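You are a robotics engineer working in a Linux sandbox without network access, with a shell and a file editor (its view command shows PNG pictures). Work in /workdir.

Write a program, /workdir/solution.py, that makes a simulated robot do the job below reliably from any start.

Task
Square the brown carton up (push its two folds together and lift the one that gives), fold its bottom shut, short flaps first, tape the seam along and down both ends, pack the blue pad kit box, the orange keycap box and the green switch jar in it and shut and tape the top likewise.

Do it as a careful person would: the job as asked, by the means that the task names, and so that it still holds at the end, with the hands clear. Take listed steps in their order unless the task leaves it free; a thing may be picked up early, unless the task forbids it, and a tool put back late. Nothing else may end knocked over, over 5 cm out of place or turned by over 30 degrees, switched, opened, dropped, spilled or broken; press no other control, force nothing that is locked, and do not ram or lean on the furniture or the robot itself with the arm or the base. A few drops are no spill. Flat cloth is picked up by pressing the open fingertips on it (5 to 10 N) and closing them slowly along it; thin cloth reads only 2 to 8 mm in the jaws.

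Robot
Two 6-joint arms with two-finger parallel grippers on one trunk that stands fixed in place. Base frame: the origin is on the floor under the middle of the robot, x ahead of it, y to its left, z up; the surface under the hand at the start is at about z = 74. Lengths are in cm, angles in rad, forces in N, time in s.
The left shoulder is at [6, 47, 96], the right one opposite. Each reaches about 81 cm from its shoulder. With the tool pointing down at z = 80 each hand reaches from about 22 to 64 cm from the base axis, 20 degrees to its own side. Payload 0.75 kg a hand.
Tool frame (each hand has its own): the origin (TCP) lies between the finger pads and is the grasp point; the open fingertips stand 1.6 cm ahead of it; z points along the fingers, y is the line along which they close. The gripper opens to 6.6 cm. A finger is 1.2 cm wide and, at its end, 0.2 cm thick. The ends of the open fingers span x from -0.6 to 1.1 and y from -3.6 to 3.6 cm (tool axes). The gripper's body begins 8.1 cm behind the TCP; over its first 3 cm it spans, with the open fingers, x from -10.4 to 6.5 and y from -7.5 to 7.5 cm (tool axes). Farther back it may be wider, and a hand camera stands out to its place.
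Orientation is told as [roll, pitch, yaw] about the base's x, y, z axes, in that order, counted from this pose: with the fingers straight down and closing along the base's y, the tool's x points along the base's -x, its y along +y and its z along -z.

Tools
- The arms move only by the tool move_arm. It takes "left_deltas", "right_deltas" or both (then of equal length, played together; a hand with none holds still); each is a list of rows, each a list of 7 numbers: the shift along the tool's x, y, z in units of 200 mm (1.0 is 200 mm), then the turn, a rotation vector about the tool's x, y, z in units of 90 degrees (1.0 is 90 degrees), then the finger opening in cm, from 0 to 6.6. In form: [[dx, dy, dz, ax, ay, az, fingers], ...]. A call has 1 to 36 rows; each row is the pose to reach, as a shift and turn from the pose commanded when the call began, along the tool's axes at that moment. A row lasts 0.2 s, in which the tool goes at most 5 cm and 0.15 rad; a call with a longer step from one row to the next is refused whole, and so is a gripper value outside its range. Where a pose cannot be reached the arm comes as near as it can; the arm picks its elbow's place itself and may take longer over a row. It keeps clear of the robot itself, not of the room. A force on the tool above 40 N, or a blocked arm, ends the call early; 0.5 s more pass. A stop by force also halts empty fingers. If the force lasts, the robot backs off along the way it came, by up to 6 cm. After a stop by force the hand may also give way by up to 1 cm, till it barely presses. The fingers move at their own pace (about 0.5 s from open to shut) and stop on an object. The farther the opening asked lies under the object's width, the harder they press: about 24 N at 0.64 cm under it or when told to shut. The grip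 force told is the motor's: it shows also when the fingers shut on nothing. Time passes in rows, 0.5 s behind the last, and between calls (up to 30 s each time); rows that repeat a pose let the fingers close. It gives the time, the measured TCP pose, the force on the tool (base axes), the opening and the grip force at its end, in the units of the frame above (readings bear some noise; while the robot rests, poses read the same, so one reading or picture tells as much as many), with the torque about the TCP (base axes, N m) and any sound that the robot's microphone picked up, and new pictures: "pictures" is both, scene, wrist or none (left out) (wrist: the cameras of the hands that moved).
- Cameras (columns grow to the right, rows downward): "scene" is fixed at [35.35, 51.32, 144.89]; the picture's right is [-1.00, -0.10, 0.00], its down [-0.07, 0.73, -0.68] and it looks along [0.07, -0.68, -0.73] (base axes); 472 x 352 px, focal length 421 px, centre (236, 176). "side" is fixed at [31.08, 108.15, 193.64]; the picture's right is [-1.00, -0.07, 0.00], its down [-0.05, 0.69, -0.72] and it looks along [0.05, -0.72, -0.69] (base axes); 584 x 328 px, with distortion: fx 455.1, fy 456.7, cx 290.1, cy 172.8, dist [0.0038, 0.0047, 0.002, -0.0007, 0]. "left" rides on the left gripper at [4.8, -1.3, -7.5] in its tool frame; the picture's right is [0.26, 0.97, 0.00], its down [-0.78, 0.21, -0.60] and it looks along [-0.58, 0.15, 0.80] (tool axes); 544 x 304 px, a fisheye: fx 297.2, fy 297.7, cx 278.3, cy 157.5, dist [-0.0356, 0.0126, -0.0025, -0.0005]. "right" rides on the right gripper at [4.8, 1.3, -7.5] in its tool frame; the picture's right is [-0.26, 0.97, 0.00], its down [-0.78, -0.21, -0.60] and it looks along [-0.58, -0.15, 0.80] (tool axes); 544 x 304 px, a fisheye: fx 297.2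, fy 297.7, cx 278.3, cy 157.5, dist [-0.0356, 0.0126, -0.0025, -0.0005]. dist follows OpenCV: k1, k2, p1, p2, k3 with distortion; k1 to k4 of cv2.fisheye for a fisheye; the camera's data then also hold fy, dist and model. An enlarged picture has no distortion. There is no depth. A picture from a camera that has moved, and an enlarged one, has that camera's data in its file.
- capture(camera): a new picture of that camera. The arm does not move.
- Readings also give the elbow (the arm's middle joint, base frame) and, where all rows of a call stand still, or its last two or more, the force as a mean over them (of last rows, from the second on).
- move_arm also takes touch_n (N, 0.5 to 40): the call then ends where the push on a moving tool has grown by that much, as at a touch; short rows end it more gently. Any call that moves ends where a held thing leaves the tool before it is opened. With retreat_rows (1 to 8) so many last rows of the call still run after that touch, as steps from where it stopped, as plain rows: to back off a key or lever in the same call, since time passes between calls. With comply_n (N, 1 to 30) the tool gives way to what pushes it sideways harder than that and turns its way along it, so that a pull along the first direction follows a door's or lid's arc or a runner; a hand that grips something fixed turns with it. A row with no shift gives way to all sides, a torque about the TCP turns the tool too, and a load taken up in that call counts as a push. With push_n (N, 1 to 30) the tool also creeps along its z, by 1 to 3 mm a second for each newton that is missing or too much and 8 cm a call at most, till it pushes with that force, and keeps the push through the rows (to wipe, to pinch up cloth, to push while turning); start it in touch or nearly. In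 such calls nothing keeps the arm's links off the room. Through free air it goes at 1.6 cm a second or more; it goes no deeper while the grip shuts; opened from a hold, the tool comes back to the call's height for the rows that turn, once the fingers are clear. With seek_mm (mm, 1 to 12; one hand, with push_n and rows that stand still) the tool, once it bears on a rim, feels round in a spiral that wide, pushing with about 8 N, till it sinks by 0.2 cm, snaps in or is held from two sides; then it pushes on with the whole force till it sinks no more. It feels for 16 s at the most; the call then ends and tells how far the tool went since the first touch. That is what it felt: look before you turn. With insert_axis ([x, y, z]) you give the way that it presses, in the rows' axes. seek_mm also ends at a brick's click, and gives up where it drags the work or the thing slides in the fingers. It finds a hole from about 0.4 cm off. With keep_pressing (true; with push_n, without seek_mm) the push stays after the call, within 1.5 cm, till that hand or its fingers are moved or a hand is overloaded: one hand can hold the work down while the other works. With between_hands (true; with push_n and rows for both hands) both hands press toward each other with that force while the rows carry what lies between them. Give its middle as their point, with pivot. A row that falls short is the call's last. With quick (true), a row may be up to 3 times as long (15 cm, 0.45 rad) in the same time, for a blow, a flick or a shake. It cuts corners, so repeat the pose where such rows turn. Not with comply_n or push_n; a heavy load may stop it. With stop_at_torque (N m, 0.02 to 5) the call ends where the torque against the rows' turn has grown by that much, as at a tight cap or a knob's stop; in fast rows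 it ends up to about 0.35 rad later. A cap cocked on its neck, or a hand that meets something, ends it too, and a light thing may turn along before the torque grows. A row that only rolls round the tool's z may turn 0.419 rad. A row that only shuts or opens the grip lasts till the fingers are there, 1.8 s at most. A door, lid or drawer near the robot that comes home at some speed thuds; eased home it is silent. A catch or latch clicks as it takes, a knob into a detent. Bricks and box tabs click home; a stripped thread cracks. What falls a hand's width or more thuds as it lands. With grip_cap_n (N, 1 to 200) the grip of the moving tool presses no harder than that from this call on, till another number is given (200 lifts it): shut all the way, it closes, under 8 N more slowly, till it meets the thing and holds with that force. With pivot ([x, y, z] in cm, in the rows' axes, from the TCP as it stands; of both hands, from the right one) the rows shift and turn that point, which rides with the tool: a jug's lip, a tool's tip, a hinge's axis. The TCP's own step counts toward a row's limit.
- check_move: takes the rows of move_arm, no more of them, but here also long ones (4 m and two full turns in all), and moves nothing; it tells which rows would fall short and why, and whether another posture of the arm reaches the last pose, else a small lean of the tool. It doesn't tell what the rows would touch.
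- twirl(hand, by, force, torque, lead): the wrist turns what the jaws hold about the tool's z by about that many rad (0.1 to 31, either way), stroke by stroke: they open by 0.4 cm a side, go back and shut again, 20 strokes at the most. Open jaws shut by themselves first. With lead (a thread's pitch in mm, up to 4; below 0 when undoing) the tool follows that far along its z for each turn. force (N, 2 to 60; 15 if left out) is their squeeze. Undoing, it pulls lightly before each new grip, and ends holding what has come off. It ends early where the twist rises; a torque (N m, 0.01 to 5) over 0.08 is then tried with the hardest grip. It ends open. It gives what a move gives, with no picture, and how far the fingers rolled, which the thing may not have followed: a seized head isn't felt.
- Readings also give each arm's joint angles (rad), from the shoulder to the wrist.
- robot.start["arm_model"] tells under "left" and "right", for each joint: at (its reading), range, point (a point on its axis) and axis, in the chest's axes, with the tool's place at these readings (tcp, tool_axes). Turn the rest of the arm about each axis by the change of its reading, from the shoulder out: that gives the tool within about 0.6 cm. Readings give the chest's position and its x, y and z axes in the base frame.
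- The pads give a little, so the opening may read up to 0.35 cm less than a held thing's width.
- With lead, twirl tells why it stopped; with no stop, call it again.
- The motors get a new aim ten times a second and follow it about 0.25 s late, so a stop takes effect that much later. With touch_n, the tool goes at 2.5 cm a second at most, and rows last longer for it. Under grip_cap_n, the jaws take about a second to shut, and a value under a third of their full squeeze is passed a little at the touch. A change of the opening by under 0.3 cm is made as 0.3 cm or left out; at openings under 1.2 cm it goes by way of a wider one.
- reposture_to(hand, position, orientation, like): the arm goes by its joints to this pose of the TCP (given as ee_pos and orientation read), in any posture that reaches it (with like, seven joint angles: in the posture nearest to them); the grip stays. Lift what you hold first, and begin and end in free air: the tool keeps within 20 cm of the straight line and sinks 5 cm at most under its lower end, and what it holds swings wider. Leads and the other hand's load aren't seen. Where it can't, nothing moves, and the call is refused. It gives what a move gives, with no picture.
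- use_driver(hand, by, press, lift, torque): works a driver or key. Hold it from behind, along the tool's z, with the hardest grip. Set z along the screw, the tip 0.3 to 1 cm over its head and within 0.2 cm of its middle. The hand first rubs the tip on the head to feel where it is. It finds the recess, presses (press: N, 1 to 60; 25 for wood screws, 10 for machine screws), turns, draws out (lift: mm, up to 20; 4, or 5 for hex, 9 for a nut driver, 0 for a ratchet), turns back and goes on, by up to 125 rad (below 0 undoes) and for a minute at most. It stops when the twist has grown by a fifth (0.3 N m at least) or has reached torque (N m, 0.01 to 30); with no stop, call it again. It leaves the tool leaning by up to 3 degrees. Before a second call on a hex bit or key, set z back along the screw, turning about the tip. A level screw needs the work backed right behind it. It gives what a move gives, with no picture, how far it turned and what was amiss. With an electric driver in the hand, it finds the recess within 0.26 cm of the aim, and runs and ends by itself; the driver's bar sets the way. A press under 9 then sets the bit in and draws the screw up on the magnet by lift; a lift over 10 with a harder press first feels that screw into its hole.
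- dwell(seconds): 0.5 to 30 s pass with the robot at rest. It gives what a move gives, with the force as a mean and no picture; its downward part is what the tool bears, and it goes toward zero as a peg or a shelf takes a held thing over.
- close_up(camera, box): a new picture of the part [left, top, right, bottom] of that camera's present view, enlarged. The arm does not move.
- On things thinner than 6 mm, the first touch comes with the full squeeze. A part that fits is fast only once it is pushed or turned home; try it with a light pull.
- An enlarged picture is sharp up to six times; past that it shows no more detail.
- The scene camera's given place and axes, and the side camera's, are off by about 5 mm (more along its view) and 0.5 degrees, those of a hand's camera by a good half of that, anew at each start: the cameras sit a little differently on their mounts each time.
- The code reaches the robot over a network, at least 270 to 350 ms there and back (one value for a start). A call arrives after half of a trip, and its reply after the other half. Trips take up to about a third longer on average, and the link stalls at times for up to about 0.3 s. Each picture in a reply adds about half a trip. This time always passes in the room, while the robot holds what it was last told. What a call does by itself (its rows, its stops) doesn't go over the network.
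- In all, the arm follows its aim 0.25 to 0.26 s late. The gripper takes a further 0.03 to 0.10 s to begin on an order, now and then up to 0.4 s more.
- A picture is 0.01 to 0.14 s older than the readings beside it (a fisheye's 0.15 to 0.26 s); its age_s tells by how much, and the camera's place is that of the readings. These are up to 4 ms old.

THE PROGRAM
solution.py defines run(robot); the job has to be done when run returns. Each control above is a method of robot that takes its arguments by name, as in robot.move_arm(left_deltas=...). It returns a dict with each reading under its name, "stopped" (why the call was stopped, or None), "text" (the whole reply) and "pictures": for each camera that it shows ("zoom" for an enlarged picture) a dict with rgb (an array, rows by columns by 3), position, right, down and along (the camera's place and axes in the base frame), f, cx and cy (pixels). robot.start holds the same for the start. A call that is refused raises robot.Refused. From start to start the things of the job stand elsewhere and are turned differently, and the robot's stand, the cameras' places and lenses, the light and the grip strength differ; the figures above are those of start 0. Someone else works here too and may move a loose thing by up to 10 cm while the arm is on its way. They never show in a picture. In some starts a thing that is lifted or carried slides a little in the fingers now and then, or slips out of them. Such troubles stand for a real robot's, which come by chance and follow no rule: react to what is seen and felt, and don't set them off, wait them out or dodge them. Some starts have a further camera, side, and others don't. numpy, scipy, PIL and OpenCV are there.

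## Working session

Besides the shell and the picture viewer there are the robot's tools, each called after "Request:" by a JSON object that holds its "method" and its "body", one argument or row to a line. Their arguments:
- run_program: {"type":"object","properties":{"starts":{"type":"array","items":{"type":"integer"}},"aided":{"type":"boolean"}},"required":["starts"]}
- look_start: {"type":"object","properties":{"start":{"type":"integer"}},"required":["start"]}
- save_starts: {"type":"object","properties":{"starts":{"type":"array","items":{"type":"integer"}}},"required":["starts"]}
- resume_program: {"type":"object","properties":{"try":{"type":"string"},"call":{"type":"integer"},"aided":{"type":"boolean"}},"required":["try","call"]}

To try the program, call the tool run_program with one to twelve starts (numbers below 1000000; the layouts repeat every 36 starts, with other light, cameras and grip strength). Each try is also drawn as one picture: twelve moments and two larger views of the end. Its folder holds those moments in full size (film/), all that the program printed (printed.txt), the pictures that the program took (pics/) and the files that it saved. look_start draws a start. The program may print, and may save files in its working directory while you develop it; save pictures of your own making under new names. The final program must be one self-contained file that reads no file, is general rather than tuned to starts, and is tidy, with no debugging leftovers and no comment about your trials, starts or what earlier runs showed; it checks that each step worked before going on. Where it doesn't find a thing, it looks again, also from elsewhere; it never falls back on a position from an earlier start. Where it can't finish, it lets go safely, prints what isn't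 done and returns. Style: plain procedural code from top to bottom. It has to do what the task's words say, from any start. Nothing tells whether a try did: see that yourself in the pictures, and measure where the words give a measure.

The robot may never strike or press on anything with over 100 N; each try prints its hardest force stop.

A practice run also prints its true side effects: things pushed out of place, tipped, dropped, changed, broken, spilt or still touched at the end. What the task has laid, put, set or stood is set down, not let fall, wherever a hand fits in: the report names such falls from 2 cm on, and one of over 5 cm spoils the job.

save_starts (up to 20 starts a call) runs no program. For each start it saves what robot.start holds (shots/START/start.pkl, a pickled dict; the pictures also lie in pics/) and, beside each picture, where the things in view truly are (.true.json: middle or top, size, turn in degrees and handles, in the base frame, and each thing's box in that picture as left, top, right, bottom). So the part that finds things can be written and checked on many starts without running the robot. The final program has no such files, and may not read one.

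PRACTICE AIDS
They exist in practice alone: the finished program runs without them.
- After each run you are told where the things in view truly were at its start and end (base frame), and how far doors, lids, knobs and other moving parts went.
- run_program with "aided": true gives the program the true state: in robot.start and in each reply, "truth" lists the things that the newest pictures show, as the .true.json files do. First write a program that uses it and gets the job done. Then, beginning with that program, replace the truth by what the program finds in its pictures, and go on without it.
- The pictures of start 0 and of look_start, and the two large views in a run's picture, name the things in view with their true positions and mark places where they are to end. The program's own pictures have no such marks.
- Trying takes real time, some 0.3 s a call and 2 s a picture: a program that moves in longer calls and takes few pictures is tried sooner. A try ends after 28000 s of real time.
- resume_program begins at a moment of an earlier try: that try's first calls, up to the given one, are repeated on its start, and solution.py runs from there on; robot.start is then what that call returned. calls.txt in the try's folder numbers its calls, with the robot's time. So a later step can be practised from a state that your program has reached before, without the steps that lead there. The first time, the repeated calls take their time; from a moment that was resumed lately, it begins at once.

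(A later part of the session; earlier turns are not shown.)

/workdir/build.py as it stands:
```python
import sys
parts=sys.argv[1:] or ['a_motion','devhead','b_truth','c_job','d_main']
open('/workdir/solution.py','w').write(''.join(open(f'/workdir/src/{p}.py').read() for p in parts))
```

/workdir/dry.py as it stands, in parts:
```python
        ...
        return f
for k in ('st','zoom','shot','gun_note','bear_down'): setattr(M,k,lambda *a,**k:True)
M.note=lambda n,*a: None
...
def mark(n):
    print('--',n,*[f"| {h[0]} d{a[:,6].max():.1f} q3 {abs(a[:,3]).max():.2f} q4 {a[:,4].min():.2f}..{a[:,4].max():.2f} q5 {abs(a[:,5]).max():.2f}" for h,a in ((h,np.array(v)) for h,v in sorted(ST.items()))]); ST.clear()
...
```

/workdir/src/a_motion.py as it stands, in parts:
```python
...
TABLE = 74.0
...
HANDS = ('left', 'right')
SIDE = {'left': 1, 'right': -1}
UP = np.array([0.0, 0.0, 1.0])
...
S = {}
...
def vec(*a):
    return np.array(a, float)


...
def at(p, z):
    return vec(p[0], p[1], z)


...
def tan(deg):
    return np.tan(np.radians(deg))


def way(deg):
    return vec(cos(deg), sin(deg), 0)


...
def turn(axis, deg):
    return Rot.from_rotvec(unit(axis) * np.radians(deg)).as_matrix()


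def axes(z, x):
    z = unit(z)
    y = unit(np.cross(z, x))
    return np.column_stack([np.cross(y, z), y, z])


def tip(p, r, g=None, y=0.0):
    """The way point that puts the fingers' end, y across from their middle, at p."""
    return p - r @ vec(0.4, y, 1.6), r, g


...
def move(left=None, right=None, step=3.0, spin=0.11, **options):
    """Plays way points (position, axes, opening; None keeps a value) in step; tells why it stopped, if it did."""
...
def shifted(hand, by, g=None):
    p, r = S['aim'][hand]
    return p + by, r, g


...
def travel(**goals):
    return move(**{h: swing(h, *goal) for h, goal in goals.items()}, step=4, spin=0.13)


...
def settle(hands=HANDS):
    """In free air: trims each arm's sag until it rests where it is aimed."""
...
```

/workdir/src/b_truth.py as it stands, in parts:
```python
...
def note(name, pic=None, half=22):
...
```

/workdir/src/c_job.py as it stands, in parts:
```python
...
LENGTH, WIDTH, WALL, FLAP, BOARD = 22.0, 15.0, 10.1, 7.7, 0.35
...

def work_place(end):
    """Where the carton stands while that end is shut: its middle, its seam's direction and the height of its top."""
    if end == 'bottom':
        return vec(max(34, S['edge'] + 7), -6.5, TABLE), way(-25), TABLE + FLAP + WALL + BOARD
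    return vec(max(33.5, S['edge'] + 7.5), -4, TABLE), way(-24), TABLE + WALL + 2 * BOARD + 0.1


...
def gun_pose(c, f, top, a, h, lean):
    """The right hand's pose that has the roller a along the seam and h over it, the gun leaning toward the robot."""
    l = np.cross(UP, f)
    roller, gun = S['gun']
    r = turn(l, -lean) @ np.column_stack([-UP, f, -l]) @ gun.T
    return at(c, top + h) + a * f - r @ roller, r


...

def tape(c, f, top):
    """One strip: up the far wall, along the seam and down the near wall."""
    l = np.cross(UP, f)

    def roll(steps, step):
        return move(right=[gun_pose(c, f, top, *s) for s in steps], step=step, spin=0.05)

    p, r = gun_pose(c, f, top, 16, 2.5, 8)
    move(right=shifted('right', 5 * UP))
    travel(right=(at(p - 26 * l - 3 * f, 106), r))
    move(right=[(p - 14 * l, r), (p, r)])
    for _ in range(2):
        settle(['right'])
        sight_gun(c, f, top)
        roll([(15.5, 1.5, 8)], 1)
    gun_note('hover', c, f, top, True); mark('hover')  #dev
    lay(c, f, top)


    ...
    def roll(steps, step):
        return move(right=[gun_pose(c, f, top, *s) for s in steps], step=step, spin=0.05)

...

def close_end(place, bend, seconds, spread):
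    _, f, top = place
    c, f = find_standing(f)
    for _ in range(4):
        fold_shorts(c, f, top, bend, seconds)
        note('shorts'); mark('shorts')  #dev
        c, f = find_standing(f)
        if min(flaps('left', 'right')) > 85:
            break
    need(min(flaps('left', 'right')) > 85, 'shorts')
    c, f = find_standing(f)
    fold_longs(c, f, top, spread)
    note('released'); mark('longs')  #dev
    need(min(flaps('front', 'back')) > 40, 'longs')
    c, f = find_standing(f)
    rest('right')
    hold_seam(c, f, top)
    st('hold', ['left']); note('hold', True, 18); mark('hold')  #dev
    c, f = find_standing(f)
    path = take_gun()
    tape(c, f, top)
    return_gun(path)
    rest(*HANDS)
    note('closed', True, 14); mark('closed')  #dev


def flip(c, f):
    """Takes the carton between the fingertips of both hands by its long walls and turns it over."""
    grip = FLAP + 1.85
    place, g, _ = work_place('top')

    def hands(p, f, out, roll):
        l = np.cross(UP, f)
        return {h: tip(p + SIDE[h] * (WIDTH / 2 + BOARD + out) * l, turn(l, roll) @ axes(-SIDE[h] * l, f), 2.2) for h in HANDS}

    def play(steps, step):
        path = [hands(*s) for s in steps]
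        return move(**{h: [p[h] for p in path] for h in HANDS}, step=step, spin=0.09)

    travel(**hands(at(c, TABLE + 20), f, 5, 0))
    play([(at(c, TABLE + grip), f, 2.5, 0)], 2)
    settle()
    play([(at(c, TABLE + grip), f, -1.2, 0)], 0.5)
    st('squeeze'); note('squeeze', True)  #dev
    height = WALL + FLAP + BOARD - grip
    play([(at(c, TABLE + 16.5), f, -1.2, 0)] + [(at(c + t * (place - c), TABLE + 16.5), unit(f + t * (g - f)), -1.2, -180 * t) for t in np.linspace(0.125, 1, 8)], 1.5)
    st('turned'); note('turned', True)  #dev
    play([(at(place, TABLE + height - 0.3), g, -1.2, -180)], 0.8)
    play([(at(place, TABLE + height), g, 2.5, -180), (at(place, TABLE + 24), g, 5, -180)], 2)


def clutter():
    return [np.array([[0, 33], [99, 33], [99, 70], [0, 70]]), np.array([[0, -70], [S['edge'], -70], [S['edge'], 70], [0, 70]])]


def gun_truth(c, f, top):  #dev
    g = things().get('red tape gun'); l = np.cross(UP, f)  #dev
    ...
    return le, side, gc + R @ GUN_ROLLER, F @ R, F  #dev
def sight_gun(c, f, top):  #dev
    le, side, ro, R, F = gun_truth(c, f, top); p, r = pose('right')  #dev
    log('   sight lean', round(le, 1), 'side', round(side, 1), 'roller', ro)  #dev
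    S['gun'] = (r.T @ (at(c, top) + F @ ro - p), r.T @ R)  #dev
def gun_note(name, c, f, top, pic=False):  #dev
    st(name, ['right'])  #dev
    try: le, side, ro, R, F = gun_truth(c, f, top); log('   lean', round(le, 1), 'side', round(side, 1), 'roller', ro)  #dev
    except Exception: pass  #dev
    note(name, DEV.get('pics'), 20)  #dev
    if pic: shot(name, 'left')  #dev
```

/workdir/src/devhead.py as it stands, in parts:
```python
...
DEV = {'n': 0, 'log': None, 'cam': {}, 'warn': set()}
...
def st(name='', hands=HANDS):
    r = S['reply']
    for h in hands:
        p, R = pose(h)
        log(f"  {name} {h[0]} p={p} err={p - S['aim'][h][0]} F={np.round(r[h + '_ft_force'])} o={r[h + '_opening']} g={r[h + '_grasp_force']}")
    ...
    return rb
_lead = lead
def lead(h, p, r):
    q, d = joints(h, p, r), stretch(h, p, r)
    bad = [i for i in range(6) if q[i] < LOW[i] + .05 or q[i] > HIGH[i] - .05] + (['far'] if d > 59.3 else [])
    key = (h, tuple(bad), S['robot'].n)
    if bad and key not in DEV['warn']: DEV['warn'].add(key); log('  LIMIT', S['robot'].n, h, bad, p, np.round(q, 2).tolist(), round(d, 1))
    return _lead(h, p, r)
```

Request:
{"method": "resume_program", "body": {
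  "try": "053_start12",
  "call": 471,
  "aided": true
}}

```text
start 12: the program ran to its end; ended at 657 s after 21 calls; force stops 0; side effects: none; picture: runs/054_start12/film.png
truly, at the start (base frame, cm): brown carton middle [43.1, -11.8, 74.2], turned -73.0 degrees; blue pad kit box middle [31.2, 10.4, 75.9], turned -75.0 degrees; brown carton inside top [38.8, -13.1, 81.8], turned -73.0 degrees; orange keycap box middle [42.0, 14.3, 75.3], turned -89.0 degrees; green switch jar middle [55.4, 6.4, 76.2], turned -58.0 degrees; brown carton back wall middle [47.4, -26.2, 75.1], turned to 178.0 degrees (shut 90.0, open 0.0); brown carton back bottom flap middle [38.9, -28.7, 75.1], turned to 0.0 degrees (shut 90.0, open 0.0); brown carton right wall middle [48.4, -29.6, 74.4], turned to 2.0 degrees (shut 90.0, open 0.0); brown carton right bottom flap middle [40.3, -32.0, 74.4], turned to -0.0 degrees (shut 90.0, open 0.0); brown carton back top flap middle [55.9, -23.6, 75.1], turned to 0.0 degrees (shut 90.0, open 0.0); brown carton right top flap middle [56.5, -27.1, 74.4], turned to -0.0 degrees (shut 90.0, open 0.0); brown carton front bottom flap middle [34.6, -14.4, 74.2], turned to 0.0 degrees (shut 90.0, open 0.0); brown carton left wall middle [42.1, -8.5, 74.8], turned to 2.0 degrees (shut 90.0, open 0.0); brown carton left bottom flap middle [34.0, -10.9, 74.8], turned to 0.0 degrees (shut 90.0, open 0.0); brown carton front top flap middle [51.6, -9.3, 74.2], turned to 0.0 degrees (shut 90.0, open 0.0); brown carton left top flap middle [50.2, -6.0, 74.8], turned to 0.0 degrees (shut 90.0, open 0.0)
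truly, at the end (base frame, cm): brown carton middle [37.8, 2.0, 86.6], turned 155.0 degrees; blue pad kit box middle [31.7, 22.7, 75.9], turned 0.0 degrees; brown carton inside top [34.6, -5.0, 91.1], turned 155.0 degrees; orange keycap box middle [48.0, 20.0, 75.3], turned -45.0 degrees; green switch jar middle [54.0, 25.4, 76.3], turned -46.0 degrees; brown carton back bottom flap middle [32.3, -8.2, 91.7], turned to 90.2 degrees (shut 90.0, open 0.0); brown carton back wall middle [30.7, -11.7, 86.6], turned to 92.5 degrees (shut 90.0, open 0.0); brown carton right bottom flap middle [27.5, -1.9, 91.3], turned to 90.0 degrees (shut 90.0, open 0.0); brown carton left bottom flap middle [41.0, -7.8, 91.3], turned to 90.0 degrees (shut 90.0, open 0.0); brown carton front bottom flap middle [36.2, -1.5, 91.7], turned to 90.3 degrees (shut 90.0, open 0.0); brown carton right wall middle [24.1, -0.2, 86.6], turned to 87.5 degrees (shut 90.0, open 0.0); brown carton left wall middle [44.4, -9.6, 86.6], turned to 87.5 degrees (shut 90.0, open 0.0); brown carton back top flap middle [30.8, -11.7, 77.8], turned to 0.4 degrees (shut 90.0, open 0.0); green cable middle [33.8, 43.5, 74.3]; green plug middle [43.4, 38.5, 74.5], turned -90.0 degrees; brown carton right top flap middle [24.1, -0.2, 78.2], turned to -0.1 degrees (shut 90.0, open 0.0)
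truly, parts that move: brown carton back wall turns from 90 (shut) to 0 (open) degrees: 178 at the start, 92.5 to 178 on the way, 92.5 at the end; brown carton back bottom flap turns from 90 (shut) to 0 (open) degrees: 0 at the start, 0 to 90.3 on the way, 90.2 at the end; brown carton right wall turns from 90 (shut) to 0 (open) degrees: 2 at the start, 2 to 87.5 on the way, 87.5 at the end; brown carton right bottom flap turns from 90 (shut) to 0 (open) degrees: -0 at the start, -0 to 90 on the way, 90 at the end; brown carton back top flap turns from 90 (shut) to 0 (open) degrees: 0 at the start, 0 to 0.4 on the way, 0.4 at the end; brown carton right top flap turns from 90 (shut) to 0 (open) degrees: -0 at the start, -0.1 to -0 on the way, -0.1 at the end; brown carton front bottom flap turns from 90 (shut) to 0 (open) degrees: 0 at the start, 0 to 90.3 on the way, 90.3 at the end; brown carton left wall turns from 90 (shut) to 0 (open) degrees: 2 at the start, 2 to 87.5 on the way, 87.5 at the end
```

```bash
cd /workdir; cat runs/054*/log.txt | grep -v TEXT | cut -c1-400
```

```text
-8 [(8, 85), (12, 85), (14, 85), (16, 85), (18, 85), (20, 85), (22, 83)]
-18 [(8, 85), (12, 85), (14, 85), (16, 85), (18, 85), (20, 85), (22, 83)]
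-28 [(8, 85), (12, 85), (14, 85), (16, 85), (18, 85), (20, 85), (22, 83)]
right hand would fall short: row 18, 19, 20, 21, 22, 23, 24, 25, 26 (row 18: the arm would meet the robot's body; short by 0.4 cm and 0.0 rad; no clear posture reaches the last pose from here; it does with the tool turned by [0.0, 0.524, 0.0] rad about the base axes)
```

```bash
cd /workdir
cat scan.py
python3 - <<'EOF'
s=open('src/c_job.py').read()
a=s.index('def tape('); b=s.index('def close_end')
s=s[:a]+'''def roll(place, steps, step):
    return move(right=[gun_pose(*place, *s) for s in steps], step=step, spin=0.05)


def tape(c, f, top):
    """One strip: up the far wall, along the seam and down the near wall."""
    l, place = np.cross(UP, f), (c, f, top)
    p, r = gun_pose(*place, 15.5, 2.5, 18)
    move(right=shifted('right', 5 * UP))
    travel(right=(at(p - 26 * l - 3 * f, 106), r))
    move(right=[(p - 14 * l, r), (p, r)])
    for _ in range(2):
        settle(['right'])
        sight_gun(*place)
        roll(place, [(15, 1.5, 18)], 1)
    gun_note('hover', c, f, top, True); mark('hover')  #dev
    roll(place, [(15, -7.5, 12)], 2)
    roll(place, [(8.8, -7.5, 12)], 0.6)
    gun_note('wall', c, f, top)  #dev
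    roll(place, [(8.8, -1, 12), (10, 0.6, 12), (10.3, 1.5, 12), (10, -0.8, 12), (8.5, -1.0, 10)], 0.25)
    gun_note('on', c, f, top)  #dev
    sight_gun(*place, True)
    roll(place, [(2.5, -1.0, 10)], 0.5)
    gun_note('mid', c, f, top); mark('mid')  #dev
    side = axes(tan(10) * f - l - UP, -f)
    spot = at(c, top) + 2 * f + 6 * l
    move(left=[shifted('left', 3.5 * UP), tip(spot - 8 * f + 2 * l + 4 * UP, side), tip(spot + l + 3 * UP, side, 0),
               tip(spot + UP, side), tip(spot - 1.5 * UP + 0.5 * l, side)], step=1.5)
    roll(place, [(-10, -1.0, 10)], 0.5)
    gun_note('end', c, f, top)  #dev
    roll(place, [(-12.2, -1.0, 12), (-13.5, -0.6, 14)], 0.25)
    roll(place, [(-14.5, 0.5, 25), (-14.5, 0.5, 60), (-14, -1, 60)], 0.7)
    gun_note('tilt', c, f, top)  #dev
    roll(place, [(-11, -0.8, 60), (-8.6, 0.3, 60), (-8.6, 1.0, 60), (-8.6, -6.5, 60)], 0.25)
    gun_note('near', c, f, top)  #dev
    roll(place, [(-15, -5.5, 58), (-15.5, 0, 45), (-11, 6, 25), (-6, 6, 10)], 1)
    move(left=shifted('left', 3 * l + 8 * UP))
    gun_note('off', c, f, top); mark('taped')  #dev
    p, r = gun_pose(*place, -2, 6, 10)
    move(right=[(p - 4 * l, r), (at(p - 26 * l + 12 * f, 108), r)])


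'''+s[b:]
a=s.index('def flip('); b=s.index('def clutter')
s=s[:a]+'''def flip(c, f):
    """Takes the carton between the fingertips of both hands by its long walls and turns it over."""
    grip = FLAP + 2.8
    height = WALL + FLAP + BOARD - grip
    place, g, _ = work_place('top')
    via = vec(max(38, place[0]), -4, TABLE)

    def hands(p, z, f, out, roll):
        l = np.cross(UP, f)
        return {h: tip(at(p, TABLE + z) + SIDE[h] * (WIDTH / 2 + BOARD + out) * l, turn(l, roll + FLIP_ROLL[h]) @ axes(-SIDE[h] * l, -f), 2.2) for h in HANDS}

    def play(steps, step):
        path = [hands(*s) for s in steps]
        return move(**{h: [p[h] for p in path] for h in HANDS}, step=step, spin=0.09)

    travel(**hands(c, 22, f, 4, 0))
    play([(c, grip, f, 2.5, 0)], 2)
    settle()
    play([(c, grip, f, -1.2, 0)], 0.5)
    st('squeeze'); note('squeeze', True)  #dev
    play([(c, grip + 2, f, -1.2, 0)] + [(via, 18, way(-12), -1.2, a) for a in range(0, 181, 30)] + [(place, height + 4, g, -1.2, 180)], 1.5)
    st('turned'); note('turned', True)  #dev
    play([(place, height - 0.3, g, -1.2, 180)], 0.8)
    play([(place, height, g, 2.5, 180), (place, 24, g, 4, 180)], 2)


FLIP_ROLL = {'left': 10, 'right': 35}


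'''+s[b:]
s=s.replace('''def sight_gun(c, f, top):  #dev''','''def sight_gun(c, f, top, loaded=False):  #dev''')
s=s.replace('''    S['gun'] = (r.T @ (at(c, top) + F @ ro - p), r.T @ R)  #dev''','''    if loaded: m = turn(f, -side); S['gun'] = (r.T @ (m @ r @ S['gun'][0]), r.T @ m @ r @ S['gun'][1]); S['gun'] = (S['gun'][0] + r.T @ F[:, 1] * (ro[1] - F[:, 1] @ (p + r @ S['gun'][0] - c)), S['gun'][1])  #dev
    else: S['gun'] = (r.T @ (at(c, top) + F @ ro - p), r.T @ R)  #dev''')
s=s.replace('''def work_place(end):
    """Where the carton stands while that end is shut: its middle, its seam's direction and the height of its top."""
''','''def work_place(end):
    """Where the carton stands while that end is shut: its middle, its seam's direction and the height of its top."""
    if end in DEV: return (*DEV[end], TABLE + WALL + (FLAP + BOARD if end == 'bottom' else 0.8))  #dev
''')
open('src/c_job.py','w').write(s)
s=open('src/devhead.py').read()
s=s.replace('''    key = (h,''','''    bad += ['body'] if platform(h, p, r) < 0 else []
    key = (h,''')
s=s.replace('''_lead = lead''','''HULL = np.array([(x, y, z) for x in (-6, -11.3) for y in (-2.2, 2.2) for z in (-9.5, -13.8)] + [(x, y, z) for x in (-2, 2) for y in (-7.5, 7.5) for z in (-8.1, -11.3)]
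    + [(6.3, y, z) for y in (-2, 2) for z in (-7.3, -9.4)] + [(0, 0, 1.6)] + [(x, y, z) for x in (-2.3, 2.3) for y in (-2.3, 2.3) for z in (-15, -22)])
def platform(h, p, r):
    P = p + HULL @ r.T
    return np.maximum(P[:, 0] - 20.5, P[:, 2] - 84).min()
_lead = lead''')
open('src/devhead.py','w').write(s)
EOF
sed -i "s/for k in ('st','zoom','shot','gun_note','bear_down')/for k in ('st','zoom','shot','gun_note','bear_down','sight_gun')/" dry.py
python3 build.py; python3 dry.py 6 | grep -v "^ *aside\|^flat\|hover \[" | sed -n '/standing/,$p' | cut -c1-200
```

```text
import sys; sys.argv=['x','6']
from dry import *
M.log=lambda *a:None; M.mark=lambda n:None
def trial(c,az,top,edge,bend):
    S['edge']=edge; begin(Spy(Fake())); rest(*HANDS); f=way(az); out=[]
    S['gun']=(np.zeros(3),0.)
    for fn in (lambda:fold_shorts(c,f,top,bend,1),lambda:fold_longs(c,f,top,0),lambda:hold_seam(c,f,top),lambda:tape(c,f,top)):
        ST.clear(); fn(); A={h:np.array(v) for h,v in ST.items()}
        out.append(' '.join(f"{h[0]}{a[:,6].max():.1f}/{a[:,4].min():.2f}" for h,a in sorted(A.items())))
    return ' | '.join(out)
for x,edge in ((34,23),(35.5,28),(40,33)):
    for y,az in ((-6,-22),(-6,-30),(-4,-30),(-8,-30),(-4,-38),(-6,-38)):
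        print(x,y,az,trial(vec(x,y,74),az,92.15,edge,165))
for x,edge in ((33.5,23),(41,33)):
    for y,az in ((-1,-20),(-3,-25),(-3,-32)):
        print(x,y,az,trial(vec(x,y,74),az,84.9,edge,140))
-- standing | l d43.2 q3 0.87 q4 1.06..1.62 q5 0.24 | r d54.3 q3 1.72 q4 0.91..1.56 q5 1.35
-- shorts | l d52.0 q3 0.30 q4 0.99..1.59 q5 1.03 | r d53.4 q3 0.43 q4 1.12..1.54 q5 1.25
-- longs | l d58.9 q3 0.49 q4 1.13..1.57 q5 0.92 | r d52.8 q3 0.40 q4 0.80..1.31 q5 1.21
-- hold | l d58.6 q3 0.36 q4 1.03..1.53 q5 0.95 | r d42.4 q3 0.17 q4 0.97..1.63 q5 1.12
-- hover | r d55.2 q3 0.16 q4 0.69..1.60 q5 2.87
-- mid | r d54.6 q3 0.06 q4 0.96..1.28 q5 0.53
-- taped | l d53.2 q3 0.88 q4 0.84..1.17 q5 0.94 | r d56.3 q3 1.11 q4 1.17..1.71 q5 0.63
None
-- closed | l d54.6 q3 0.77 q4 1.21..1.62 q5 0.24 | r d54.3 q3 0.29 q4 0.69..1.63 q5 2.87
  LIMIT 124 right ['body'] [ 30.  -17.9  88.1] [0.61, 0.57, 2.64, 2.62, 1.63, -1.0] 20.6
  LIMIT 125 right ['body'] [ 30.4 -17.   84.3] [0.64, 0.75, 2.56, 2.64, 1.72, -1.04] 23.1
  LIMIT 128 right ['body'] [ 31.8 -11.4  84.4] [0.77, 0.73, 2.4, 2.76, 1.56, 2.19] 27.3
  LIMIT 129 right ['body'] [ 31.1 -13.1  81.7] [0.74, 0.84, 2.41, 2.73, 1.67, 2.14] 27.1
-- flipped | l d51.3 q3 1.84 q4 1.34..1.61 q5 2.68 | r d40.1 q3 2.76 q4 1.20..1.73 q5 2.47
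-- spread | l d55.5 q3 1.58 q4 1.16..1.63 q5 2.82 | r d47.8 q3 2.59 q4 0.94..1.63 q5 2.56
  LIMIT 148 left ['far'] [39.6  2.6 97.7] [0.92, 0.82, 0.56, 0.02, 1.75, 0.22] 59.6
  LIMIT 149 left ['far'] [33.5 -3.4 95.3] [1.06, 0.93, 0.44, 0.03, 1.75, 0.65] 60.1
  LIMIT 152 left ['far'] [33.6 -3.7 93.5] [1.06, 0.91, 0.53, 0.04, 1.67, 0.65] 59.7
  LIMIT 153 left ['far'] [35.6 -1.9 96.1] [1.02, 0.94, 0.38, 0.02, 1.8, 0.64] 60.3
  LIMIT 158 left ['far'] [36.8  1.5 99.3] [0.98, 0.82, 0.5, -0.02, 1.83, 0.63] 59.9
  LIMIT 159 left ['far'] [33.6 -2.3 96. ] [1.07, 0.95, 0.38, -0.03, 1.84, 0.64] 60.3
  LIMIT 162 left ['far'] [34.7 -1.1 81.5] [1.1, 1.09, 0.6, -0.2, 1.61, 0.69] 59.3
  LIMIT 163 left ['far'] [36.6 -1.1 96.5] [1.01, 1.03, 0.21, -0.02, 1.92, 0.59] 60.9
  LIMIT 168 left ['far'] [43.6  2.3 98.3] [0.91, 0.8, 0.6, -0.12, 1.58, -1.92] 59.4
  LIMIT 169 left ['far'] [37.5 -4.9 96.7] [1.08, 0.89, 0.49, -0.16, 1.55, -2.5] 59.9
  LIMIT 170 left ['far'] [40.6 -6.3 80. ] [1.04, 1.12, 0.6, -0.16, 1.21, -2.48] 59.4
  LIMIT 171 left ['far'] [40.6 -6.3 78.9] [1.04, 1.13, 0.61, -0.16, 1.19, -2.47] 59.3
  LIMIT 172 left ['far'] [40.6 -6.3 80.5] [1.04, 1.11, 0.59, -0.16, 1.22, -2.48] 59.4
-- packed | l d61.5 q3 0.25 q4 0.67..1.94 q5 2.51 | r d51.1 q3 0.19 q4 1.49..1.63 q5 1.44
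  LIMIT 173 left ['far'] [36.5 -4.9 98. ] [1.08, 0.86, 0.5, -0.12, 1.57, -2.39] 59.9
-- shorts | l d59.9 q3 0.36 q4 0.75..1.57 q5 2.39 | r d55.3 q3 0.45 q4 0.96..1.58 q5 0.62
-- longs | l d57.4 q3 0.52 q4 1.09..1.50 q5 0.95 | r d54.5 q3 0.39 q4 0.52..1.34 q5 1.23
-- hold | l d56.9 q3 0.44 q4 0.80..1.46 q5 1.08 | r d44.1 q3 0.16 q4 0.98..1.63 q5 1.13
-- hover | r d52.9 q3 0.12 q4 0.69..1.60 q5 2.87
-- mid | r d52.3 q3 0.08 q4 0.77..1.06 q5 0.52
-- taped | l d49.6 q3 1.03 q4 0.62..1.03 q5 1.06 | r d56.0 q3 1.14 q4 0.96..1.61 q5 0.73
None
-- closed | l d53.2 q3 0.85 q4 1.07..1.62 q5 0.24 | r d51.2 q3 0.26 q4 0.69..1.63 q5 2.87
```

```bash
cd /workdir && ls && wc -l src/*.py
```

```text
__pycache__
build.py
calib.py
dev.py
dry.py
last.sh
lg.sh
lib.py
mont.py
pics
rect.py
runs
scan.py
search.py
search2.py
search3.py
shots
solution.py
src
start0
t1.py
topview.py
v
  241 src/a_motion.py
   85 src/b_truth.py
  539 src/c_job.py
   52 src/d_main.py
   60 src/devhead.py
   21 src/t_probe.py
   17 src/t_x.py
 1015 total
```

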